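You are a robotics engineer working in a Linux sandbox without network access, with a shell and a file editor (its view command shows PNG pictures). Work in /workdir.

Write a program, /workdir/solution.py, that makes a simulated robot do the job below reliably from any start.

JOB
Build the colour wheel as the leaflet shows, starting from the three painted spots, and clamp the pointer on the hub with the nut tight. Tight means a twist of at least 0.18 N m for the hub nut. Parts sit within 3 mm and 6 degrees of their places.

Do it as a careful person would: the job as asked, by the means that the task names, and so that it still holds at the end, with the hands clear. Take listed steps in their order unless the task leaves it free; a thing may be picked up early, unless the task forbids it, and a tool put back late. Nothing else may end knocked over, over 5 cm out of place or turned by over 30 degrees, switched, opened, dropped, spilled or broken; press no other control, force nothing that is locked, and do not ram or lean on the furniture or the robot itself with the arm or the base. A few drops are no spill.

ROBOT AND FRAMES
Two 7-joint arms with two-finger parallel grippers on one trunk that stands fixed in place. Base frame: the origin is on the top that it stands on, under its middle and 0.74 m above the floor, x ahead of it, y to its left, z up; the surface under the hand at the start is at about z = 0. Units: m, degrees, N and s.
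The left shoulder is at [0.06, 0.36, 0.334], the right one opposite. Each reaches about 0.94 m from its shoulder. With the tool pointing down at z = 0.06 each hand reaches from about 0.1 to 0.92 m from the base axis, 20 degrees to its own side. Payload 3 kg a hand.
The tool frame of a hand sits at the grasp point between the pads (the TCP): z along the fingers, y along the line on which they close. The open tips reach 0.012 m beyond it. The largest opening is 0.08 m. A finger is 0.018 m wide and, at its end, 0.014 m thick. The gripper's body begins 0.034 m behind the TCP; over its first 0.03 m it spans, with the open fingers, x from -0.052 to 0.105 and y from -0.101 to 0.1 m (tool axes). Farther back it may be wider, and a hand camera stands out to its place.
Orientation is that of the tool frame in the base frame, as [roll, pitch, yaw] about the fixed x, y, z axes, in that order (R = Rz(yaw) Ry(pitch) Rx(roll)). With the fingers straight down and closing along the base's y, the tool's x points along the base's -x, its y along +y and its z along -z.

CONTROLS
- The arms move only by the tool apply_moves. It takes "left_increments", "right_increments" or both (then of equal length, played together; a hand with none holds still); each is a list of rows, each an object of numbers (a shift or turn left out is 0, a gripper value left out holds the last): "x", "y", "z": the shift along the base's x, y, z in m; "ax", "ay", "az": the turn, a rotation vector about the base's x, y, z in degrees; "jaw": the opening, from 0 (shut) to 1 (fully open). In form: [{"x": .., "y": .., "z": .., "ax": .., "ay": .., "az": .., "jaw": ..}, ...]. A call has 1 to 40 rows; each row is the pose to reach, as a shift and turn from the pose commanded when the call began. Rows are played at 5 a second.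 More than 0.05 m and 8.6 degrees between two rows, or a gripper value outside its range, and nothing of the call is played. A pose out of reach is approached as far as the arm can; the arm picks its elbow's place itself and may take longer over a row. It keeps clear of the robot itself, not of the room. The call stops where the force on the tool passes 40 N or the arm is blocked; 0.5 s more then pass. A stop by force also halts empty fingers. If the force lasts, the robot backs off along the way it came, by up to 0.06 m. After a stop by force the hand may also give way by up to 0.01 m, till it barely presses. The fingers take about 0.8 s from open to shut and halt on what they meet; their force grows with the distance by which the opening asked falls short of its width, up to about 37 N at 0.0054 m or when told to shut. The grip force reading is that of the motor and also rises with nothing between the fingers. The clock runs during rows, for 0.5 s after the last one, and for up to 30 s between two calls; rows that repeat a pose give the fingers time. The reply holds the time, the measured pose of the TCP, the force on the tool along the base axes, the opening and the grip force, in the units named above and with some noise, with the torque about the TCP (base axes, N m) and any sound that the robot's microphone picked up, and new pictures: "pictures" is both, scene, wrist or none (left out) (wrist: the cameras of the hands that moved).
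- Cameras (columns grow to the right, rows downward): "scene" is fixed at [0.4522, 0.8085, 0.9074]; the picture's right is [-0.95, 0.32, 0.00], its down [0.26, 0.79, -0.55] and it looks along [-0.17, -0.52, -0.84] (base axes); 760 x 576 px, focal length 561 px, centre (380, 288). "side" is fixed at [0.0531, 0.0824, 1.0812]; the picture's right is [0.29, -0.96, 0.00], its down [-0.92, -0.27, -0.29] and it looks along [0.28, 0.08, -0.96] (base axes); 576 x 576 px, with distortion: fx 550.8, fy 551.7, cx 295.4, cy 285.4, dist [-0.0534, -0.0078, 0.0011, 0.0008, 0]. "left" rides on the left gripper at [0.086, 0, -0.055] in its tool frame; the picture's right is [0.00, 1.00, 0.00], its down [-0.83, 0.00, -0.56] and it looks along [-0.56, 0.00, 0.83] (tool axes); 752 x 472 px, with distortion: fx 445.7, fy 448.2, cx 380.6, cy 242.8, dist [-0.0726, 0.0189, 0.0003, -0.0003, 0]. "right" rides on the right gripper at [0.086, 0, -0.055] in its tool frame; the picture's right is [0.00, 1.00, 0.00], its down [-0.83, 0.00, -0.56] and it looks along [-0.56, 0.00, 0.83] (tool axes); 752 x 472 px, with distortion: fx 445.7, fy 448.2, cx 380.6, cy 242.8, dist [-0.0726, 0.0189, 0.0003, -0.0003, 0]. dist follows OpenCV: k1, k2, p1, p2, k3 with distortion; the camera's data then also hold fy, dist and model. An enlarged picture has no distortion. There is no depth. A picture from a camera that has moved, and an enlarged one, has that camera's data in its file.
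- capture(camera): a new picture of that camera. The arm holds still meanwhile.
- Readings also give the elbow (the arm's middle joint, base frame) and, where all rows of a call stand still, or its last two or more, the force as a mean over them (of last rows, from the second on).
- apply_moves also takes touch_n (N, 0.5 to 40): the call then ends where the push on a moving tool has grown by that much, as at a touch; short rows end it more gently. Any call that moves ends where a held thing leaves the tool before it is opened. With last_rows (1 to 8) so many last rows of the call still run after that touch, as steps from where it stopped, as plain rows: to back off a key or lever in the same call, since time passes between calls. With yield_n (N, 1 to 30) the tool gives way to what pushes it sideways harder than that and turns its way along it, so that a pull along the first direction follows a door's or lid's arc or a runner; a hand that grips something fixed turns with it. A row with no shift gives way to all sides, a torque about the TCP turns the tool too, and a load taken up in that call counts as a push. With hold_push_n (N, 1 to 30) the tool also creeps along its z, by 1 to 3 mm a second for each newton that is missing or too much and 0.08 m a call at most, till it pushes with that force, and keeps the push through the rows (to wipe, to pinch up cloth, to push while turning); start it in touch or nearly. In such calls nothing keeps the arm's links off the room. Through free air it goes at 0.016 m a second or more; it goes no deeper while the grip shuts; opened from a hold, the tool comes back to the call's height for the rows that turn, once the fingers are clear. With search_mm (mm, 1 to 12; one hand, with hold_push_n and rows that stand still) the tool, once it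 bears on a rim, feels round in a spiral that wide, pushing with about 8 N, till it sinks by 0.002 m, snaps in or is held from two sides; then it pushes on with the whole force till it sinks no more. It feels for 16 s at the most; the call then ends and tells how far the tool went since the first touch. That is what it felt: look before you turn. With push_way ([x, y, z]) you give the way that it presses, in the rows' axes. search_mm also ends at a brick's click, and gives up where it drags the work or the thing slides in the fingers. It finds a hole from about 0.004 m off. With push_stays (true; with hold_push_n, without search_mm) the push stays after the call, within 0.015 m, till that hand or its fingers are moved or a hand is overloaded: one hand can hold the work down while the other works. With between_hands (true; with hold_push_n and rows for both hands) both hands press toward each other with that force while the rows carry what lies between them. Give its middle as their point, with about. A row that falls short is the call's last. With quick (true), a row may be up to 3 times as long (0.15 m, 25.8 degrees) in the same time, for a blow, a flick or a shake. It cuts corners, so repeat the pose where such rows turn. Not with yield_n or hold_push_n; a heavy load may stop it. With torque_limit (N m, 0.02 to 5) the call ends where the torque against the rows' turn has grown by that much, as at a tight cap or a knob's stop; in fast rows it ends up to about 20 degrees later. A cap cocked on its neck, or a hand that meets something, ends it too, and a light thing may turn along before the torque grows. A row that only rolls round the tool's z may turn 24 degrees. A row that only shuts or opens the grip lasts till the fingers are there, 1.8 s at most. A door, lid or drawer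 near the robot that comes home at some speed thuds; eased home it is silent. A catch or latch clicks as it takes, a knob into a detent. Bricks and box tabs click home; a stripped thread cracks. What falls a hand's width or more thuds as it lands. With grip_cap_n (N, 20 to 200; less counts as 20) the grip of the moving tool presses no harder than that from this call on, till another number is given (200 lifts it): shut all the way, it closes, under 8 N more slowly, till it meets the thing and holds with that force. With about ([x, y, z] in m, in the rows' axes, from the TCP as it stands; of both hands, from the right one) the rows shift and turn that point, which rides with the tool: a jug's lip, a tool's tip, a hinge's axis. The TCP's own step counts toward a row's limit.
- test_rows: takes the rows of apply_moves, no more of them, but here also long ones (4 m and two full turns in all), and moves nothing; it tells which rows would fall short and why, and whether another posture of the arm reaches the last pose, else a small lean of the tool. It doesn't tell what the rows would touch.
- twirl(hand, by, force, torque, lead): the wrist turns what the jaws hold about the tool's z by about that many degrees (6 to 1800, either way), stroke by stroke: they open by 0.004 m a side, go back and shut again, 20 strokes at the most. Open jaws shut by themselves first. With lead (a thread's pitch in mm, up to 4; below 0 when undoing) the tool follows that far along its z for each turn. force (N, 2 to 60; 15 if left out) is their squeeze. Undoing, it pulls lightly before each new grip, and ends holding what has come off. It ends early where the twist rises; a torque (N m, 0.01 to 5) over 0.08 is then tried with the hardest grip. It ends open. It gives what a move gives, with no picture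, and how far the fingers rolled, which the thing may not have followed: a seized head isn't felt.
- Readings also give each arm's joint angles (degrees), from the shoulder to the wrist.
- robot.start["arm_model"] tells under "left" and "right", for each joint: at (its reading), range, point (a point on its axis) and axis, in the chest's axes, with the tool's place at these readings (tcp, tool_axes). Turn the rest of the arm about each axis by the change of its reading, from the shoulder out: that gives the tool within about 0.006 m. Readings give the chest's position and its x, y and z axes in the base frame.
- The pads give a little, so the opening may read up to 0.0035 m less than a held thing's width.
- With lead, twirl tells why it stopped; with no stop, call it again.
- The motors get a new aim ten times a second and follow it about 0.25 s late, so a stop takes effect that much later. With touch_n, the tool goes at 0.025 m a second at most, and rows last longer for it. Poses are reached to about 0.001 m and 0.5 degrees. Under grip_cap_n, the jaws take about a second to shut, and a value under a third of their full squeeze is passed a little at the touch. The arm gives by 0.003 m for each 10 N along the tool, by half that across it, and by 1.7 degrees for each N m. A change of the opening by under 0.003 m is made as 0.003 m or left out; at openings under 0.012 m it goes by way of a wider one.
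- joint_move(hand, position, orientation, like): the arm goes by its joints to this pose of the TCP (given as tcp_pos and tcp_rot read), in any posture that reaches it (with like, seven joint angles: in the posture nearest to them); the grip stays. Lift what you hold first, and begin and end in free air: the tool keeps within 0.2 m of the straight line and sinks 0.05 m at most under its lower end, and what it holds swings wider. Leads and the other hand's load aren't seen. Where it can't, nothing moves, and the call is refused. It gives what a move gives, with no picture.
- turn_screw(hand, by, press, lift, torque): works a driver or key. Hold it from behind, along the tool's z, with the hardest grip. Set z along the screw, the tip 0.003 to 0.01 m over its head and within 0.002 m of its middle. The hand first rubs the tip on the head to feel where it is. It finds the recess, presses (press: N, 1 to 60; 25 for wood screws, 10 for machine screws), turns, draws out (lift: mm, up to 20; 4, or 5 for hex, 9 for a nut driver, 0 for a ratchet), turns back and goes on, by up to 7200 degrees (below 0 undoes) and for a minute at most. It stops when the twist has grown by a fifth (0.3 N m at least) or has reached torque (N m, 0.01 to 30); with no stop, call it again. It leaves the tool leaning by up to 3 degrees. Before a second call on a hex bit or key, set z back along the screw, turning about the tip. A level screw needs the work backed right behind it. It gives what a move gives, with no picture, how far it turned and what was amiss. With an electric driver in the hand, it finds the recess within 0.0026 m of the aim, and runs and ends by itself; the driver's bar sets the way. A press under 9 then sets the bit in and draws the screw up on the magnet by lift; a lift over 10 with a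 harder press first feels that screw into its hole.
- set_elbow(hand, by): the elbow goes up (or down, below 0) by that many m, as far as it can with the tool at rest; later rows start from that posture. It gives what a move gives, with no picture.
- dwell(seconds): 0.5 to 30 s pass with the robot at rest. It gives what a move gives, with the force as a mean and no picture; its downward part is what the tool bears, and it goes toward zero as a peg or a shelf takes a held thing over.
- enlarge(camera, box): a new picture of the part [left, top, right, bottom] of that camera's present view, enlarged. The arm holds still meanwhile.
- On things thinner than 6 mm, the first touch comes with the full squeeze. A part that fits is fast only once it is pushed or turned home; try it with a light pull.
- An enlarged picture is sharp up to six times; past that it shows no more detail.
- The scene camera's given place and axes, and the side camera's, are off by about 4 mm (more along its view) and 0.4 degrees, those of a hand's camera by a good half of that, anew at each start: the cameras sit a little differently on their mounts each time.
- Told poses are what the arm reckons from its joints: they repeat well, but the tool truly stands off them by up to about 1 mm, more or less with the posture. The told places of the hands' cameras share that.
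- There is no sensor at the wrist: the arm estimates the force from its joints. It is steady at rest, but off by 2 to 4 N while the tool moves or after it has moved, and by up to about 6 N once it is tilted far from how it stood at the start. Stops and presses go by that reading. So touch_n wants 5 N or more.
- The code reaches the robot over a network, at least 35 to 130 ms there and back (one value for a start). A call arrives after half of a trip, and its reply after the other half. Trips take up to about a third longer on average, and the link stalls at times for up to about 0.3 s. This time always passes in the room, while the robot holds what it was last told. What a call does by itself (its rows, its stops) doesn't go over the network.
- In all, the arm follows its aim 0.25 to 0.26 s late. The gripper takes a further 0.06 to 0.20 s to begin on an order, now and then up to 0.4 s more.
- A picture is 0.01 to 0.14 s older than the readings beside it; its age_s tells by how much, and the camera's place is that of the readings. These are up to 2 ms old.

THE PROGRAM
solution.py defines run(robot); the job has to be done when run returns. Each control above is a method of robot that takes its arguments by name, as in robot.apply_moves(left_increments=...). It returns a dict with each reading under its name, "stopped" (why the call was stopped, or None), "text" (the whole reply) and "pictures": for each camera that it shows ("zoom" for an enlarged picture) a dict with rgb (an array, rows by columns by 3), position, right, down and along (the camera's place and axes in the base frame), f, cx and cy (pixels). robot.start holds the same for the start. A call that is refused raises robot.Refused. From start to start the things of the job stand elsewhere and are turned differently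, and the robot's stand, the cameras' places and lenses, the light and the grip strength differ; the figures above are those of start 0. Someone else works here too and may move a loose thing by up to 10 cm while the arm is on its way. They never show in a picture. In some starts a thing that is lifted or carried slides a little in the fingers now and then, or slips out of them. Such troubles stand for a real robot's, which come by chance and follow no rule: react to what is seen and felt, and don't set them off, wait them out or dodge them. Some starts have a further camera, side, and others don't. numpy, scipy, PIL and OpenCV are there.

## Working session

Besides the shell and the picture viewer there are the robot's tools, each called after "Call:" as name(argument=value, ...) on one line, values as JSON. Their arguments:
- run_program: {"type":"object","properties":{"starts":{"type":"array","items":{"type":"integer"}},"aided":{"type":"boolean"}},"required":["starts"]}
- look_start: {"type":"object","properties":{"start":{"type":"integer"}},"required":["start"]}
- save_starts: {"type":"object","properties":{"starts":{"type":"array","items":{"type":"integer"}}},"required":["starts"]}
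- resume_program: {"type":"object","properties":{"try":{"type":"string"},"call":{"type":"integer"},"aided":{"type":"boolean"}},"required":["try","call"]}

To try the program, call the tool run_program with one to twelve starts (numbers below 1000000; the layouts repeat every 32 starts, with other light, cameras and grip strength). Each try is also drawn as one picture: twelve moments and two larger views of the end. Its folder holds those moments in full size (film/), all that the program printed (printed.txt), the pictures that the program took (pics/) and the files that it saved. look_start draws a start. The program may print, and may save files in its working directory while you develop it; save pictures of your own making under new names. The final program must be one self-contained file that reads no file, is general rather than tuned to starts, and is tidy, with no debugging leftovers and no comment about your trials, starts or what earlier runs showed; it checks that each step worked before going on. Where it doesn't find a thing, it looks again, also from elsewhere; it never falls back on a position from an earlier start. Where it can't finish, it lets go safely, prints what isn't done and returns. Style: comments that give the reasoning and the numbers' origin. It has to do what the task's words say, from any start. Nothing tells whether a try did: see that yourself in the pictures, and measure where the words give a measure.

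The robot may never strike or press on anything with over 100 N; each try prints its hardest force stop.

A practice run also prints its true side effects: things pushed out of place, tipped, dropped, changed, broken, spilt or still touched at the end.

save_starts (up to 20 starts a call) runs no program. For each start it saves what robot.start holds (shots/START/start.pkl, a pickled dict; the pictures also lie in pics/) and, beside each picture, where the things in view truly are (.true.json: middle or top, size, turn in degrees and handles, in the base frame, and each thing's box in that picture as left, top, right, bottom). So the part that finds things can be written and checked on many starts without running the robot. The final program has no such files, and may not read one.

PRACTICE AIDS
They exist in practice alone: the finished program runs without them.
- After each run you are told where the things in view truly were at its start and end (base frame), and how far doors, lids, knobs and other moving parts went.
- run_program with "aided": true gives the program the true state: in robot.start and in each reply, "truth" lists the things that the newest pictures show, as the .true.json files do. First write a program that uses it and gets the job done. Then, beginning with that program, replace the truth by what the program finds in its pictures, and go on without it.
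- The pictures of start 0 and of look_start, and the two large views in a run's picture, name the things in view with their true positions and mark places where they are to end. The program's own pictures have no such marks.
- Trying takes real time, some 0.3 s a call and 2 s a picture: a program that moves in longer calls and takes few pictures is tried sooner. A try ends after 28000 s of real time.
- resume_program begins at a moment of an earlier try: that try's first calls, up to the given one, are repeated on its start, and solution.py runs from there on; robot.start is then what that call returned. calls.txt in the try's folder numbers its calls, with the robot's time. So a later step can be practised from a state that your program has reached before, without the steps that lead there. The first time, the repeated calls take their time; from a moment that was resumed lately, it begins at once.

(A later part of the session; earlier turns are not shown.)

```bash
cd /workdir && cat src/70_scene.py
```

```text
# ---------------------------------------------------------------------------- what lies where

# The leaflet's steps. The hues run round the disc in the order of PARTS, from yellow by way of
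# red to blue, and each tint lies inside the hue that it is made from.
STEPS = (("yellow", "red", "blue"), ("orange", "violet", "green"),
         ("yellow-orange", "red-orange", "red-violet", "blue-violet", "blue-green", "yellow-green"),
         ("primrose", "peach", "rose", "lilac", "sky", "mint"), ("pointer",), ("nut",))
RIB_HEIGHT = 0.0174  # of the ribs' tops above the table: mat, disc and rib together
RESTS = 0.008        # height of the two rests that the pointer is laid out on
SURE = 0.82          # fit quality; a tile fitted the wrong way round reaches about 0.75
# What a part may lie on, as heights above the mat: the mat, a pocket, the ribs, seated tiles.
LEVELS = (0.0, FLOOR - MAT, -MAT, FLOOR - MAT + HUE.thickness)


def places(sense):
    """Each part's pose in the disc's frame; sense is 1 where red lies anticlockwise of yellow."""
    found = {"pointer": frame((BOSS[1] + POINTER.thickness) * Z),
             "nut": frame((BOSS[1] + POINTER.thickness + NUT.thickness) * Z)}
    for shape, (sides, inner, outer) in RINGS.items():
        for k, name in enumerate(name for name in PARTS if SHAPES[name] is shape):
            found[name] = (spin(sense * k * 360 / sides)
                           @ frame(((inner + outer) / 2, 0, FLOOR + shape.thickness)))
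    return found


def colour_miss(name, colour):
    """How unlike a part's colour a measured chroma is; up to about 3 for the part itself."""
    _, hue, saturation = PARTS[name]
    if saturation == 0:
        return abs(colour) / 0.1
    turned = wrap(np.degrees(np.angle(colour)) - hue)
    # Glare washes a colour out but keeps its hue.
    faded = np.log((abs(colour) + 0.02) / (saturation + 0.02))
    return np.hypot(turned / (2 + 1 / saturation), faded / 0.22)


def camera_over(point, height, yaw, tip):
    """The tool pose from which the camera sees a point; at tip = 34 the tool is upright."""
    return frame(point) @ spin(yaw) @ spin(-tip, X) @ frame(height * Z) @ spin(180, X) @ inv(CAMERA)


class Scene:
    """What is known of the table, and the looking that keeps it up to date."""

    def __init__(self, robot):
        self.robot = robot
        self.arms = [Arm(robot, "left"), Arm(robot, "right")]
        self.busy = None     # the arm that is away from its resting place
        self.disc = None     # the disc's pose
        self.leaflet = None  # the leaflet's pose
        self.places = {}     # name: pose in the disc's frame where the part belongs
        self.loose = {}      # name: pose where it was last seen
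        self.seated = {}     # name: pose in the disc's frame where it was put
        self.missed = Counter()  # name: searches of the whole table that did not find it

    def note(self, *a, **k):
        pass

    # ---- the room

    def parts(self, disc):
        """The poses of all parts that are loose or seated, with the disc at a given pose."""
        return {**self.loose, **{name: disc @ pose for name, pose in self.seated.items()}}

    def room(self, arm, without=(), disc=None):
        """The obstacles for one arm. Till they are measured, leaflet and parts get a wide berth."""
        other = self.arms[arm is self.arms[0]]
        disc = self.disc if disc is None else disc
        room = MAST + FENCE + [arm.column] + other.as_obstacles()
        if self.leaflet is None:
            sheet = np.r_[lattice([0.45], (-2, 2), [0]), lattice([0.6], (-2, 2), [0.3])]
        else:
            sheet = place(self.leaflet, lattice([0], np.array([-0.5, 0.5]) * LEAFLET[0], (0, LEAFLET[1])))
        back = sheet[:, 0].max() + 0.03  # the wall stands just behind the leaflet
        room += [Solid(np.r_[sheet, sheet * (0, 1, 1) + back * X, sheet * (0, 1, 0) + back * X], 0.005),
                 Solid(lattice((back, 2), (-2, 2), (-1, 2)))]
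        if disc is None:
            return room + [Solid(lattice((-2, 2), (-2, 2), (-1, 0.06)))]
        # Beside the mat the table is lower, as the height of a part that lies there tells.
        floors = [pose[2, 3] - SHAPES[name].thickness for name, pose in self.loose.items() if name in without]
        room.append(Solid(lattice((-2, 2), (-2, 2), (-1, min([disc[2, 3] + MAT, *floors])))))
        for radius, top in ((DISC_RADIUS, 0), BOSS, STUD):
            room.append(Solid(place(disc, np.r_[ring(radius, 24) + top * Z, ring(radius, 24) + MAT * Z])))
        return room + [Solid(place(pose, SHAPES[name].corners))
                       for name, pose in self.parts(disc).items() if name not in without]

    def go(self, arm, plans):
        """Move one arm, after sending the other to rest. Returns the index of the plan taken."""
        if self.busy not in (None, arm):
            self.park(self.busy)
        self.busy = arm
        return arm.travel(self.room(arm), plans)

    def park(self, arm):
        """Rest an arm, raised and turned away from the work."""
        base, room = arm.chain.shoulder * (1, 1, 0), self.room(arm)
        poses = [frame(base) @ spin(away * np.sign(base[1])) @ frame((0.36, 0, 0.34)) @ DOWN
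                 for away in range(70, 0, -15)]
        gaps = hand_clearance(room, poses, hand_points(FULL_JAW))
        if arm.travel(room, [(30 * k, [pose]) for k, pose in enumerate(poses) if gaps[k] > 0.015]) is None:
            raise Setback(f"the {arm.side} arm finds no way to its resting place")
        arm.rest, self.busy = arm.q, None

    def look_at(self, arm, point, height, yaws=range(0, 360, 30), tips=(0, 17, 34)):
        """A picture of a point from the handiest of several sides, or None if none is in reach."""
        tips = tips if arm.load is None else (34,)
        plans = [(tips.index(tip) * 20, [camera_over(point, height, yaw, tip)])
                 for yaw in yaws for tip in tips]
        return None if self.go(arm, plans) is None else arm.look()

    # ---- the disc

    def covers(self, view, without=None):
        """The bodies that may hide the wheel in a view: the hub, its parts, and the hand's load."""
        bodies = [] if view.arm.load is None else [place(view.tool, view.arm.load)]
        if without == "nut":
            return bodies
        bodies += [place(self.disc, np.r_[ring(radius, 8) + top * Z, ring(radius, 8)])
                   for radius, top in (BOSS, STUD)[without == "pointer":]]
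        return bodies + [place(self.disc @ pose, SHAPES[name].corners) for name, pose in self.seated.items()
                         if SHAPES[name] not in RINGS and name != without]

    def match_disc(self, view, disc, reach):
        """Matches of the ribs that are still to be seen, and of the tiles seated between them."""
        covers = self.covers(view)
        tiles = [(SHAPES[name], pose) for name, pose in self.seated.items() if SHAPES[name] in RINGS]
        bodies = [place(disc @ pose, shape.corners) for shape, pose in tiles]
        found = [match_ribs(view, disc, reach, view.unhidden(covers + bodies))]
        unhidden = view.unhidden(covers)
        for shape, pose in tiles:
            edges = match_edges(view, shape, disc @ pose, reach, unhidden, False)
            found.append(replace(edges, points=place(pose, edges.points)))
        return Matches(view, *(np.concatenate([getattr(m, key) for m in found])
                               for key in ("points", "pixels", "normals")),
                       sum(m.sought for m in found), np.concatenate([m.telling for m in found]))

    def fit_disc(self, view, guess, slack=0.001):
        """The disc's pose as this view shows it, or None where it is not near the guess."""
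        step = np.zeros(6)
        for reach in (3 * slack, 2 * slack, 0.0012, 0.0008):
            found = self.match_disc(view, guess @ screw(step), reach)
            if len(found.points) < 25:
                self.note("disc few", view, n=len(found.points))
                return None
            step = solve(lambda s: found.misses(guess @ screw(s)),
                         (slack, slack, slack / 2, 0.1, 0.1, 400 * slack), step)
        pose = guess @ screw(step)
        # Seated tiles lie up to 0.6 mm off the middle of their pockets.
        allowed = 1 + 0.0006 / view.pixel_size(pose[:3, 3]) * (found.points[:, 2] > 0.001)
        quality = found.confirmed(pose, allowed)
        self.note("disc", view, n=found.sought, q=quality, step=step * [1e3, 1e3, 1e3, 1, 1, 1])
        return pose if quality > 0.6 else None

    def follow_disc(self, view, slack=0.001):
        """Take the disc's pose from the newest view, which shares the arm's present error."""
        pose = self.fit_disc(view, frame((*self.disc[:2, 3], RIB_HEIGHT)) @ spin(heading(self.disc)), slack)
        if pose is None:
            raise Setback("the disc is not where it was")
        self.disc = pose

    def search_disc(self, view):
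        """Find the disc anew in a view. The three primaries tell its turn: their spots or tiles."""
        for guess in search(view, RIB_POINTS, RIB_ACROSS, 60, RIB_HEIGHT, 0.1)[:3]:
            options = []
            for sense, k in itertools.product((-1, 1), range(6)):
                disc, layout = guess @ spin(60 * k), self.places or places(sense)
                misses = []
                for name in STEPS[0]:
                    spot = disc @ layout[name] @ frame((0 if name in self.seated else -HUE.thickness) * Z)
                    points = place(spot, ring(0.015 if name in self.seated else 0.005, 12))
                    if view.shows(points, view.unhidden()).all():
                        colour = np.median(view.sample(view.project(points)[:, None]), (0, 1))
                        misses.append(abs(view.tone(colour) - 0.7 * np.exp(1j * np.radians(PARTS[name][1]))))
                if len(misses) >= 2:
                    options.append((np.mean(misses), disc, layout))
            miss, disc, layout = min(options, key=lambda option: option[0], default=(1, None, None))
            before, self.disc = self.disc, disc
            self.disc = self.fit_disc(view, disc, 0.003) if miss < 0.35 else None
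            if self.disc is not None:
                self.places = layout
                return True
            self.disc = before
        return False

    def find_disc(self, arm):
        """Look for the disc where it was, then all over the table in front of the robot."""
        spots = [] if self.disc is None else [(self.disc[:3, 3], 0.33)]
        for point, height in spots + [((0.33, y, 0), 0.45) for y in (0.25, 0, 0.5, -0.25)]:
            view = self.look_at(arm, point, height)
            if view and self.search_disc(view):
                return view
        raise Setback("the disc is not to be seen")

    def calibrate(self, arm):
        """Find how the camera really sits on the hand, and its white, from views of the disc.

        Views from all sides separate the camera's sideways offset from the disc's place, and
        views at two slants do so for the offset along the tool.
        """
        views = [self.look_at(arm, self.disc[:3, 3], height, range(yaw - 30, yaw + 31, 15), tips)
                 for yaw, height, tips in ((90, 0.3, (0, 17)), (0, 0.2, (34, 17)), (270, 0.24, (0, 17, 34)),
                                           (180, 0.2, (34, 17)), (90, 0.17, (34,)))]
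        views = [view for view in views if view]
        poses = [self.fit_disc(view, self.disc, 0.003) for view in views]
        found = [self.match_disc(v, pose, 0.001) for v, pose in zip(views, poses) if pose is not None]
        if len(found) < max(len(views) - 1, 3):
            raise Setback(f"the {arm.side} camera gets too few good views of the disc")
        level = frame((*self.disc[:2, 3], RIB_HEIGHT)) @ spin(heading(self.disc))
        # Unknowns: the disc, the mount, and for each view the arm's own error of about 0.3 mm.
        x = solve(lambda x: np.concatenate([
            m.misses(frame(x[12 + 3 * k:15 + 3 * k]) @ level @ screw(x[:6]), m.view.told @ screw(x[6:12]))
            for k, m in enumerate(found)]),
            [0.005, 0.005, 0.0004, 0.05, 0.05, 1, 0.003, 0.003, 0.005] + [0.3] * 3 + [0.0003] * 3 * len(found),
            noise=0.3)
        self.disc, arm.mount = level @ screw(x[:6]), x[6:12]
        self.note("mount", None, n=len(found), mount=arm.mount * [1e3, 1e3, 1e3, 1, 1, 1], disc=unscrew(self.disc) * [1e3, 1e3, 1e3, 1, 1, 1])
        grey = np.concatenate([m.view.sample(m.pixels[:, None])[:, 0] for m in found])
        arm.white = np.median(grey[grey.max(1) < 245], 0)

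    def proud(self, view, name, close=False):
        """How far a part's highest corner stands above its place; infinite if it is not there.

        The height shows only from close by.
        """
        shape, goal = SHAPES[name], self.disc @ self.seated[name]
        play, twist = (0.001, 2) if shape in RINGS else (0.0004, 15 if shape is NUT else 4)
        rise, tip = (0.002, 3 if shape in RINGS else 1) if close else (0.0002, 0.1)
        fit = fit_part(view, shape, goal, (play, play, rise, tip, tip, twist), 0.003,
                       view.unhidden(self.covers(view, name)), False)
        off = inv(goal) @ fit.pose
        lift = (place(off, shape.top) - shape.top)[:, 2].max()
        self.note("check", view, name=name, q=fit.quality, pose=fit.pose, lift=lift * 1e3, d=unscrew(off) * [1e3, 1e3, 1e3, 1, 1, 1], close=close)
        there = (fit.quality > 0.6 and np.linalg.norm(off[:2, 3]) < 0.0025
                 and (shape is NUT or abs(heading(off)) < 5))
        return lift if there else np.inf

    def sits(self, arm, name):
        """Whether the part that the hand has just left lies flat in its place.

        One picture gives the height to about 1 mm, so in doubt one from another side is added.
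        """
        view = arm.look()
        self.follow_disc(view, 0.002)
        heights = [self.proud(view, name, True)]
        if heights[0] > 0.002:
            yaws = heading(view.pose) + np.array([180, 140, -140, 100, -100, 60, -60])
            if view := self.look_at(arm, (self.disc @ self.seated[name])[:3, 3], 0.15, yaws, (34,)):
                self.follow_disc(view, 0.002)
                heights.append(self.proud(view, name, True))
        heights = [height for height in heights if height < np.inf]
        return bool(heights) and np.mean(heights) < 0.0027  # caught on a rib, a corner is 4.2 mm too high

    # ---- the loose parts

    def resting(self, shape):
        """The height of a part's top as it lies on the mat."""
        return self.disc[2, 3] + MAT + shape.thickness

    def on_disc(self, pose):
        return np.linalg.norm((pose - self.disc)[:2, 3]) < DISC_RADIUS

    def fit_lying(self, view, shape, guess, unhidden):
        """Fit a loose part. It cannot reach into what bears it, and a pocket hides its lower edges."""
        roll = 1 if shape is POINTER else 4  # the pointer is too narrow to show its roll
        sunk = self.on_disc(guess) and guess[2, 3] < self.disc[2, 3] + shape.thickness - 0.002
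        fit = fit_part(view, shape, guess, (0.003, 0.003, 0.002, roll, 4, 5), 0.004, unhidden, not sunk)
        floor = self.disc[2, 3] + FLOOR if self.on_disc(fit.pose) else 0
        return replace(fit, pose=raised(fit.pose, max(floor - place(fit.pose, shape.corners)[:, 2].min(), 0)))

    def fit_close(self, view, name):
        """Fit a loose part in a close view. One that fell may lie propped up on something."""
        shape, known, unhidden = SHAPES[name], self.loose[name], view.unhidden()

        def best(heights, tilts):
            guesses = [known] + [frame((*known[:2, 3], height)) @ spin(heading(known)) @ spin(tilt, axis)
                                 for height in heights for tilt in tilts for axis in ring(1, 8)]
            # The black pointer's shadow passes for its side, which favours a false roll.
            return best_fit((self.fit_lying(view, shape, guess, unhidden) for guess in guesses),
                            0.9 if shape is POINTER else 0.96)

        fit = best([known[2, 3] + 0.005], [20])
        if fit.quality < 0.9:  # from afar, the height of a tilted part is mostly misjudged
            fit = best(self.resting(shape) + np.array([0.003, 0.011, 0.019]), [20, 40])
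        return fit

    def notice(self, views, levels=(None,), names=PARTS):
        """Look for the parts in some views and record where they lie. Returns the names found.

        Where no levels are given, the parts are taken to lie on the mat, the pointer on its rests.
        """
        seen = []
        shapes = [shape for shape in GRIPS if any(SHAPES[name] is shape for name in set(names) - set(self.seated))]
        for view, shape, level in itertools.product(views, shapes, levels):
            unhidden = view.unhidden()
            level = RESTS * (shape is POINTER) if level is None else level
            kin = [name for name in PARTS if SHAPES[name] is shape]
            for guess in search(view, shape.edge, shape.outward, shape.period,
                                self.resting(shape) + level, 0.35)[:40]:
                colour = view.colour(shape, guess, unhidden)
                tone = view.tone(colour)
                if (min(colour_miss(name, tone) for name in kin) > 4
                        or shape is POINTER and colour.max() > 0.7 * view.arm.white.max()
                        or shape is NUT and self.on_mark(guess)):
                    continue
                fit = self.fit_lying(view, shape, guess, unhidden)
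                share = view.shows(place(fit.pose, shape.edge), unhidden).mean()
                if fit.quality > SURE and share > 0.7:
                    seen.append((fit.quality + 0.2 * share, shape, fit.pose, tone))
        distinct = []
        for item in sorted(seen, key=lambda item: -item[0]):
            if all(np.linalg.norm((item[2] - other[2])[:2, 3]) > 0.02 for other in distinct):
                distinct.append(item)
        known = self.parts(self.disc)

        def unlikeness(name, shape, pose, tone):
            """Nearness to its last place settles close colours, and nobody moves a part over 0.1 m."""
            moved = distance(known[name], pose) if name in known else 0.05
            return colour_miss(name, tone) - 2 * (moved < 0.02) + 9 * (moved > 0.13 or SHAPES[name] is not shape)

        # Each name goes to one thing only.
        cost = np.array([[unlikeness(name, *item[1:]) for name in PARTS]
                         for item in distinct]).reshape(-1, len(PARTS))
        found = []
        for i, j in zip(*linear_sum_assignment(np.minimum(cost, 5))):
            name = list(PARTS)[j]
            if cost[i, j] < 4 and name not in self.seated:
                self.loose[name] = distinct[i][2]
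                found.append(name)
                self.note("part", None, name=name, pose=distinct[i][2], cost=cost[i, j], q=distinct[i][0], tone=(np.degrees(np.angle(distinct[i][3])), abs(distinct[i][3])))
        return found

    def on_mark(self, pose):
        """The boss and the painted spots are as round and as wide as the nut."""
        marks = [self.disc] + [self.disc @ self.places[name] for name in STEPS[0]]
        return any(np.linalg.norm((pose - mark)[:2, 3]) < 0.01 for mark in marks)

    def hunt(self, name, last=None):
        """Look for a part from above: round where it was last, then over the whole table."""
        spots = [self.disc[:3, 3] + (x, y, 0) for y in (0.3, 0, -0.3, 0.5, -0.5) for x in (-0.1, 0.08)]
        if last is not None:
            last = np.r_[last[:2], self.disc[2, 3]]
            spots = [last] + sorted(spots, key=lambda spot: np.linalg.norm(spot - last))
        self.loose.pop(name, None)
        for spot in spots:
            nearer = sorted(self.arms, key=lambda arm: abs(np.linalg.norm(spot - arm.chain.shoulder) - 0.6))
            view = self.look_at(nearer[0], spot, 0.3) or self.look_at(nearer[1], spot, 0.3)
            if view and (name in self.notice([view]) or name in self.notice([view], LEVELS, [name])):
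                return
        self.missed[name] += 1
        raise (Setback if self.missed[name] < 3 else Stuck)(f"the {name} is not to be found")

    def survey(self):
        """Find the disc, calibrate both cameras on it, and find the leaflet and the parts."""
        views = [self.find_disc(self.arms[0])]
        for arm, side in zip(self.arms, (1, -1)):
            self.calibrate(arm)
            if self.leaflet is None:
                views.append(self.look_at(arm, self.disc[:3, 3] + 0.2 * X, 0.42, (90, 75, 105), (34, 17)))
                self.leaflet = find_leaflet([view for view in views if view], self.disc)
                self.note("leaflet", None, pose=self.leaflet)
            views += [self.look_at(arm, self.disc[:3, 3] + (x, side * 0.3, 0), 0.36, (90, 270))
                      for x in (0.06, -0.08)]
        self.notice([view for view in views if view])
```

```bash
cd /workdir && cat src/00_head.py src/10_kin.py src/20_room.py src/30_arm.py
```

```text
"""Build the colour wheel: 18 tiles into the disc's pockets, then the pointer and the nut.

All measuring is done with the hand cameras, by fitting models of the parts to the pictures.
Poses are 4 x 4 matrices in the base frame; lengths are in metres and angles in degrees.
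"""
import itertools
from collections import Counter
from contextlib import suppress
from dataclasses import dataclass, replace

import cv2
import numpy as np
from scipy import ndimage
from scipy.optimize import least_squares, linear_sum_assignment
from scipy.spatial import ConvexHull
from scipy.spatial.transform import Rotation


class Stuck(Exception):
    """The job cannot be carried on; the message says why."""


class Setback(Exception):
    """A move or a grip did not work out: take stock and plan anew."""


# ---------------------------------------------------------------------------- geometry

X, Y, Z = np.eye(3)
inv = np.linalg.inv


def unit(v):
    return v / np.maximum(np.linalg.norm(v, axis=-1, keepdims=True), 1e-12)


def dot(a, b):
    return np.sum(a * b, axis=-1)


def wrap(degrees, period=360.0):
    return (degrees + period / 2) % period - period / 2


def turn(axis, degrees):
    """Rotation matrices about one unit axis, for one angle or an array of them."""
    a = np.radians(np.asarray(degrees, float))[..., None, None]
    k = np.cross(np.eye(3), axis)
    return np.eye(3) + np.sin(a) * k + (1 - np.cos(a)) * (k @ k)


def angle_about(axis, a, b):
    """The turn about an axis that brings vector a round to vector b."""
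    return np.degrees(np.arctan2(dot(axis, np.cross(a, b)),
                                 dot(a, b) - dot(axis, a) * dot(axis, b)))


def frame(position=(0, 0, 0), rot=np.eye(3)):
    pose = np.eye(4)
    pose[:3, :3], pose[:3, 3] = rot, position
    return pose


def spin(degrees, axis=Z):
    return frame(rot=turn(axis, degrees))


def screw(step):
    """The pose for a shift (first three numbers) and a rotation vector in degrees (last three)."""
    return frame(step[:3], cv2.Rodrigues(np.radians(step[3:6]))[0])


def unscrew(pose):
    return np.r_[pose[:3, 3], Rotation.from_matrix(pose[:3, :3]).as_rotvec(degrees=True)]


def place(pose, points):
    return np.asarray(points, float) @ pose[:3, :3].T + pose[:3, 3]


def raised(pose, height):
    return frame(height * Z) @ pose


def heading(pose):
    return np.degrees(np.arctan2(pose[1, 0], pose[0, 0]))


def slant(pose):
    """How far a pose's z axis is from the vertical."""
    return np.degrees(np.arccos(min(abs(pose[2, 2]), 1.0)))


def distance(a, b):
    return np.linalg.norm(a[:3, 3] - b[:3, 3])


def ring(radius, count, start=0.0):
    """Corners of a regular polygon in the plane z = 0, anticlockwise."""
    return radius * turn(Z, start + np.arange(count) * 360 / count)[:, :, 0]


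def lattice(xs, ys, zs):
    return np.array(list(itertools.product(xs, ys, zs)), float)


# ---------------------------------------------------------------------------- kinematics

class Chain:
    """Forward and closed-form inverse kinematics of one arm, from robot.start["arm_model"]."""

    def __init__(self, model, chest, chest_axes):
        axes = np.array(chest_axes, float)
        self.at = np.array(model["at"], float)
        self.low, self.high = np.array(model["range"], float).T
        self.points = chest + np.array(model["point"], float) @ axes
        self.axes = unit(np.array(model["axis"], float) @ axes)
        self.tcp = chest + np.array(model["tcp"], float) @ axes
        tool = (np.array(model["tool_axes"], float) @ axes).T
        self.tool = Rotation.from_matrix(tool).as_matrix()
        self.shoulder, self.elbow, self.wrist = self.points[[1, 3, 5]]
        self.upper = np.linalg.norm(self.elbow - self.shoulder)
        self.fore = np.linalg.norm(self.wrist - self.elbow)

    def links(self, q):
        """For postures q (n x 7): how each link has moved since the start (n x 7 x 4 x 4)."""
        q = np.atleast_2d(q)
        moved = np.tile(np.eye(4), (len(q), 7, 1, 1))
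        for j in range(7):
            own = turn(self.axes[j], q[:, j] - self.at[j])
            moved[:, j, :3, :3], moved[:, j, :3, 3] = own, self.points[j] - own @ self.points[j]
            if j:
                moved[:, j] = moved[:, j - 1] @ moved[:, j]
        return moved

    def forward(self, q):
        return self.links(q)[:, 6] @ frame(self.tcp, self.tool)

    def inverse(self, pose, step=2.0):
        """All postures for a tool pose, sampled over the one free motion of seven joints.

        The pose and a value of joint 7 fix the wrist. Its distance from the shoulder gives
        joint 4, the direction to the shoulder joints 5 and 6, and what is left joints 1 to 3.
        """
        ax = self.axes
        hand = pose[:3, :3] @ self.tool.T
        q7 = np.arange(self.low[6] + 1, self.high[6], step)
        back7 = turn(ax[6], self.at[6] - q7)
        offset = self.points[6] + back7 @ (self.wrist - self.points[6]) - self.tcp
        wrist = pose[:3, 3] + offset @ hand.T
        span = np.linalg.norm(self.shoulder - wrist, axis=1)
        cosine = (self.upper ** 2 + self.fore ** 2 - span ** 2) / (2 * self.upper * self.fore)
        keep = np.abs(cosine) < 1
        q7, link6, wrist = q7[keep], hand @ back7[keep], wrist[keep]
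        bend = angle_about(ax[3], self.shoulder - self.elbow, self.wrist - self.elbow)
        d4 = np.sign(bend) * np.degrees(np.arccos(cosine[keep])) - bend
        seen4 = self.elbow + turn(ax[3], -d4) @ (self.shoulder - self.elbow) - self.wrist
        seen6 = np.einsum("nji,nj->ni", link6, self.shoulder - wrist)
        found = []
        for d5, d6, ok in two_turns(ax[4], ax[5], unit(seen6), unit(seen4)):
            link3 = link6 @ turn(ax[5], -d6) @ turn(ax[4], -d5) @ turn(ax[3], -d4)
            for d1, d2, fine in two_turns(ax[0], ax[1], ax[2], link3 @ ax[2]):
                rest = turn(ax[1], -d2) @ turn(ax[0], -d1) @ link3
                d3 = angle_about(ax[2], ax[3], rest @ ax[3])
                q = self.at + np.stack([d1, d2, d3, d4, d5, d6, q7 - self.at[6]], 1)
                found.append(q[ok & fine])
        middle = (self.low + self.high) / 2
        q = middle + wrap(np.concatenate(found) - middle)
        return q[self.slack(q) > 0]

    def slack(self, q):
        """Degrees left to the nearest joint limit."""
        return np.minimum(q - self.low, self.high - q).min(-1)


def two_turns(first, second, start, goal):
    """Both pairs of angles with turn(first) @ turn(second) @ start = goal, for square axes."""
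    a, b = dot(goal, first), dot(start, second)
    rest = 1 - a * a - b * b
    for sign in (1, -1):
        between = (a[..., None] * first + np.asarray(b)[..., None] * second
                   + sign * np.sqrt(np.maximum(rest, 0))[..., None] * np.cross(first, second))
        yield angle_about(first, between, goal), angle_about(second, start, between), rest > 0


# ---------------------------------------------------------------------------- obstacles

class Solid:
    """A convex obstacle, the hull of some corners, grown by a margin."""

    def __init__(self, corners, margin=0.0):
        self.planes = np.unique(ConvexHull(corners).equations.round(6), axis=0)
        self.margin = margin
        self.low, self.high = np.min(corners, 0), np.max(corners, 0)

    def gap(self, points):
        return (points @ self.planes[:, :3].T + self.planes[:, 3]).max(-1) - self.margin


class Rod:
    """An obstacle made of all points within a radius of a line piece."""

    def __init__(self, start, end, radius):
        self.start, self.along = np.array(start, float), np.subtract(end, start)
        self.margin = radius
        self.low, self.high = np.minimum(start, end), np.maximum(start, end)

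    def gap(self, points):
        share = np.clip((points - self.start) @ self.along / dot(self.along, self.along), 0, 1)
        return np.linalg.norm(points - self.start - share[..., None] * self.along, axis=-1) - self.margin


AMPLE = 0.03  # gaps wider than this are all equally good


def clearance(room, points, radii=0.0):
    """The smallest gap of each row of balls (rows x balls x 3) to any obstacle, at most AMPLE."""
    radii = np.broadcast_to(radii, points.shape[:2])
    low, high = points - (radii + AMPLE)[..., None], points + (radii + AMPLE)[..., None]
    least = np.full(points.shape[:2], AMPLE)
    for thing in room:
        near = ((high > thing.low - thing.margin) & (low < thing.high + thing.margin)).all(-1)
        if near.any():
            least[near] = np.minimum(least[near], thing.gap(points[near]) - radii[near])
    return least.min(1)


# The robot's own camera mast and its foot bracket stand between the arms and lean backwards.
MAST = [Rod((0.01, 0, 0), (0.01, 0, 0.05), 0.055), Rod((0.02, 0, 0), (-0.2, 0, 1.1), 0.06),
        Rod((0.055, 0, 0.105), (-0.1, 0, 0.105), 0.04)]
# The arms stay near the table. It stands in a corner, with a wall from 0.68 m to the right on.
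FENCE = [Solid(lattice((-2, 2), (0.92, 2), (-1, 2))), Solid(lattice((-2, 2), (-2, -0.63), (-1, 2))),
         Solid(lattice((-2, -0.28), (-2, 2), (-1, 2)))]

# Points on the hand in the tool frame: palm, body, the box on its back and the camera.
HAND = np.concatenate([
    lattice((-0.02, 0, 0.02), np.linspace(-0.092, 0.092, 11), [-0.034]),
    lattice((-0.024, 0.024), np.linspace(-0.101, 0.101, 9), (-0.043, -0.075, -0.11)),
    lattice((-0.052,), (-0.015, 0.015), (-0.045, -0.083)),
    lattice((0.045, 0.07, 0.105), (-0.014, 0.014), (-0.048, -0.082))])
TIP = 0.012      # the finger tips lie this far beyond the TCP
PAD = 0.009      # half the width of a finger's end
FULL_JAW = 0.08
# One finger, its pad in the plane y = 0: 18 x 14.3 mm at the tip, thicker towards the palm.
FINGER = np.concatenate([
    lattice(np.linspace(-PAD, PAD, 5), np.linspace(0, 0.0143, 4), [TIP]),
    lattice((-PAD, 0, PAD), (0, 0.0143), [-0.0055]),
    lattice((-0.0105, 0, 0.0105), (0, 0.0253), (-0.022, -0.034))])


def fingers(opening):
    one = FINGER + opening / 2 * Y
    return one, one * (1, -1, 1)


def hand_points(opening, load=None):
    return np.concatenate([HAND, *fingers(opening)] + ([] if load is None else [load]))


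def hand_clearance(room, poses, points):
    poses = np.asarray(poses)
    return clearance(room, points @ poses[:, :3, :3].transpose(0, 2, 1) + poses[:, None, :3, 3])


# ---------------------------------------------------------------------------- moving an arm

DOWN = frame(rot=np.diag([-1.0, 1.0, -1.0]))  # fingers down, camera towards the robot
# The hand camera in the tool frame, with its axes right, down and along the view.
CAMERA = frame((0.086, 0, -0.055), np.array([[0, 1, 0], [-0.828, 0, -0.561], [-0.561, 0, 0.828]]).T)
# Cost of a degree in each joint: the shoulder moves the whole arm, the wrist very little.
JOINT_WEIGHT = np.array([1.0, 1.0, 0.7, 1.0, 0.4, 0.6, 0.3])
SELF_GAP = 0.107  # the controller keeps the hand this far from the axis of an arm's column
TOUCH = 14        # N, twice the worst error of the force reading during a move
CARRY = 0.085     # height of the TCP on the way: a held tile clears the stud by 1 cm
EMPTY = 0.012     # no grip on a part is as narrow as this


class Arm:
    """One arm: its latest readings, the planning of its moves, and its camera."""

    def __init__(self, robot, side):
        start = robot.start
        self.robot, self.side = robot, side
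        self.chain = chain = Chain(start["arm_model"][side], np.array(start["chest position"]),
                                   start["chest axes"])
        self.column = Rod(chain.shoulder * (1, 1, 0), chain.shoulder, SELF_GAP)
        # Balls round elbow, forearm and wrist, as (link, centre at the start, radius).
        balls = [(3, chain.elbow + s * chain.axes[3], 0.065) for s in (-0.04, 0.04)]
        balls += [(3, chain.elbow + s * (chain.wrist - chain.elbow), 0.07) for s in (0.25, 0.5, 0.75)]
        balls += [(4, chain.wrist + s * chain.axes[5], 0.06) for s in (-0.06, 0, 0.06)]
        balls += [(6, chain.tcp - s * chain.tool[:, 2], 0.055) for s in (0.15, 0.21, 0.26)]
        self.ball_link, centres, self.ball_radius = map(np.array, zip(*balls))
        self.ball_centre = np.c_[centres, np.ones(len(balls))]
        self.mount = np.zeros(6)  # correction of the camera's told pose, in its own frame
        self.white = np.ones(3)   # colour of the grey disc in this camera
        self.load = None          # corners of the thing held, in the tool frame
        self.read(start)
        self.rest = self.q        # where it stands while the other arm works

    def read(self, reply):
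        own = {key[len(self.side) + 1:]: value for key, value in reply.items()
               if key.startswith(self.side + "_")}
        rot = Rotation.from_euler("xyz", own["tcp_rot"], degrees=True).as_matrix()
        self.pose = frame(own["tcp_pos"], rot)
        self.q = np.array(own["joint angles"], float)
        self.force = np.array(own["contact_force"], float)
        self.opening = own["opening"]
        self.stopped = reply["stopped"]
        if self.load is not None and self.opening < EMPTY:
            self.load = None
            raise Setback("a part slipped out of the fingers")
        return reply

    def as_obstacles(self):
        """The resting arm, with the 3 cm that the controller keeps between the arms."""
        chain, moved = self.chain, self.chain.links(self.rest)[0]
        axle = moved[0, :3, :3] @ chain.axes[1] * 0.045
        joints = [chain.shoulder, place(moved[2], chain.elbow), place(moved[4], chain.wrist),
                  place(moved[6], chain.tcp - 0.2 * chain.tool[:, 2]), place(moved[6], chain.tcp)]
        return [self.column, Rod(chain.shoulder - axle, chain.shoulder + axle, 0.122),
                *(Rod(a, b, r) for a, b, r in zip(joints, joints[1:], (0.1, 0.13, 0.12, 0.14)))]

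    # ---- planning

    def link_clearance(self, room, q):
        moved = self.chain.links(q)[:, self.ball_link]
        return clearance(room, (moved @ self.ball_centre[..., None])[..., :3, 0], self.ball_radius)

    def clearance(self, room, q):
        hand = hand_clearance(room, self.chain.forward(q), hand_points(self.opening, self.load))
        return np.minimum(hand, self.link_clearance(room, q))

    def postures(self, room, poses):
        """Postures at the first pose from which the arm can go on through the others.

        Returns a few (cost, posture), cheapest first. Straight moves let the elbow sink back
        into the arm's plane, so postures with joint 3 near zero cost least. A tightly folded
        arm follows its aim less well.
        """
        first = now = None
        for pose in poses:
            q = self.chain.inverse(pose)
            q = q[(self.chain.slack(q) > 2.5) & (np.abs(q[:, 2]) < 75)]
            q = q[self.link_clearance(room, q) > 0] if len(q) else q
            if not len(q):
                return []
            if first is None:
                first, now, slack = q, q, self.chain.slack(q)
                continue
            # A straight move takes the nearest posture; one further off is another branch.
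            change = np.abs(now[:, None] - q[None]).max(-1)
            fine = change.min(1) < 35
            first, now = first[fine], q[change.argmin(1)[fine]]
            slack = np.minimum(slack[fine], self.chain.slack(now))
        cost = (np.abs(first[:, 2]) + 0.25 * np.abs(first[:, 4]) + 3 * np.maximum(15 - slack, 0)
                + 1.5 * np.maximum(now[:, 3] - 150, 0)
                + 0.1 * np.linalg.norm((first - self.q) * JOINT_WEIGHT, axis=1))
        best = []
        for i in np.argsort(cost):
            if len(best) < 3 and all(np.abs(first[i] - q).max() > 60 for _, q in best):
                best.append((cost[i], first[i]))
        return best

    def passable(self, room, a, b):
        """Whether turning the joints evenly from a to b keeps clear, and a load low and level."""
        q = np.linspace(a, b, 3 + int(np.abs((b - a) * JOINT_WEIGHT).max() / 1.5))
        if self.load is not None:
            poses = self.chain.forward(q)
            for track, allowed in ((poses[:, 2, 3], 0.02), (poses[:, 2, 2], 0.1)):
                if np.abs(track - np.linspace(track[0], track[-1], len(q))).max() > allowed:
                    return False
        # Either end may be tight, but the way must lead out of a tight start and keep out.
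        gaps = self.clearance(room, q)
        needed = np.minimum(min(0.012, gaps[-1] - 0.002), np.maximum.accumulate(gaps) - 0.002)
        return gaps[-1] > -0.01 and np.all(gaps >= needed)

    def halfway(self, room, a, b):
        """Clear postures near the middle of a and b, with the tool's height and slant between."""
        ends, middle = self.chain.forward([a, b]), self.chain.forward((a + b) / 2)[0]
        axis = unit(ends[:, :3, 2].sum(0))
        level = Rotation.align_vectors([axis], [middle[:3, 2]])[0].as_matrix()
        middle = frame((*middle[:2, 3], ends[:, 2, 3].mean()), level @ middle[:3, :3])
        shifts = np.concatenate([[0 * Z]] + [np.r_[ring(r, 8), [r * Z]] for r in (0.03, 0.07, 0.12, 0.2)])
        poses = np.array([frame(shift) @ middle for shift in shifts])
        poses = poses[hand_clearance(room, poses, hand_points(self.opening, self.load)) > 0.02]
        found = []
        for pose in poses[:8]:
            q = self.chain.inverse(pose, 4.0)
            q = q[self.chain.slack(q) > 3]
            off = np.linalg.norm((q - (a + b) / 2) * JOINT_WEIGHT, axis=1)
            for i in np.argsort(off)[:8:2]:
                if self.link_clearance(room, q[i])[0] > 0.012:
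                    found.append((off[i], q[i]))
                    break
        return [q for _, q in sorted(found, key=lambda item: item[0])[:2]]

    def route(self, room, a, b, depth=4):
        """Postures that lead from a to b, found by bending the way at its middle; or None."""
        if self.passable(room, a, b):
            return [b]
        for via in self.halfway(room, a, b) if depth else []:
            first = self.route(room, a, via, depth - 1)
            second = first and self.route(room, via, b, depth - 1)
            if second:
                return first + second
        return None

    # ---- moving

    def travel(self, room, plans):
        """Go to the first pose of the best plan; a plan is (cost, poses to be reached in turn).

        Returns the index of the plan taken, or None where none can be reached.
        """
        options = [(cost + extra, i, q) for i, (extra, poses) in enumerate(plans)
                   for cost, q in self.postures(room, poses)]
        for _, i, goal in sorted(options, key=lambda option: option[0])[:8]:
            way = self.route(room, self.q, goal)
            while way:
                skip = next((k for k in range(len(way) - 1, 0, -1)
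                             if self.passable(room, self.q, way[k])), 0)
                way = way[skip + 1:] if self.swing(way[skip]) else None
            if way is not None:
                return i
        return None

    def swing(self, goal):
        """Turn the joints evenly to a posture. With a load, a long move may only be taken in parts."""
        for _ in range(5):
            share = next((share for share in (1, 0.7, 0.5, 0.3, 0.15)
                          if self.joint_move(self.q + share * (goal - self.q))), None)
            if share in (1, None):
                break
            self.note("split", None, share=share, q=self.q, goal=goal)
        if share != 1: self.note("refused", None, a=self.q, b=goal)
        return share == 1

    def joint_move(self, q):
        pose = self.chain.forward(q)[0]
        euler = Rotation.from_matrix(pose[:3, :3]).as_euler("xyz", degrees=True)
        try:
            self.read(self.robot.joint_move(hand=self.side, position=pose[:3, 3].tolist(),
                                            orientation=euler.tolist(), like=q.tolist()))
        except self.robot.Refused as refusal:
            self.note("refusal", None, why=str(refusal), q=q)
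            return False
        if self.stopped:
            raise Setback(self.stopped)
        return True

    def rows(self, goal, stride=0.03):
        """Rows for a straight move from the measured pose, which takes up the arm's sag."""
        step = unscrew(frame(goal[:3, 3] - self.pose[:3, 3], goal[:3, :3] @ self.pose[:3, :3].T))
        count = min(int(max(np.linalg.norm(step[:3]) / stride, np.linalg.norm(step[3:]) / 7)) + 1, 40)
        return [dict(zip(("x", "y", "z", "ax", "ay", "az"), (step * k / count).tolist()))
                for k in range(1, count + 1)]

    def play(self, rows, **options):
        try:
            return self.read(self.robot.apply_moves(**{self.side + "_increments": rows}, **options))
        except self.robot.Refused as refusal:
            raise Setback(str(refusal)) from refusal

    def slide(self, goal):
        """A straight move through free air."""
        self.play(self.rows(goal))
        if self.stopped or distance(self.pose, goal) > 0.004:
            raise Setback(self.stopped or "the arm fell short of its aim")

    def lower(self, goal, beyond=0.0):
        """Go down to a pose or a little beyond, stopping at a touch; gives the height left over."""
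        self.play(self.rows(raised(goal, -beyond), 0.003), touch_n=TOUCH)
        return self.pose[2, 3] - goal[2, 3]

    def rise(self):
        """Straight up to carrying height."""
        self.play(self.rows(raised(self.pose, max(CARRY - self.pose[2, 3], 0.04))))

    def set_jaw(self, opening):
        self.play([{"jaw": float(np.clip(opening / FULL_JAW, 0, 1))}])

    def look(self):
        """A picture after a still row, so that it is not older than the end of the last move."""
        return View(self, self.play([{"z": 0.0}], pictures="wrist")["pictures"][self.side])
```

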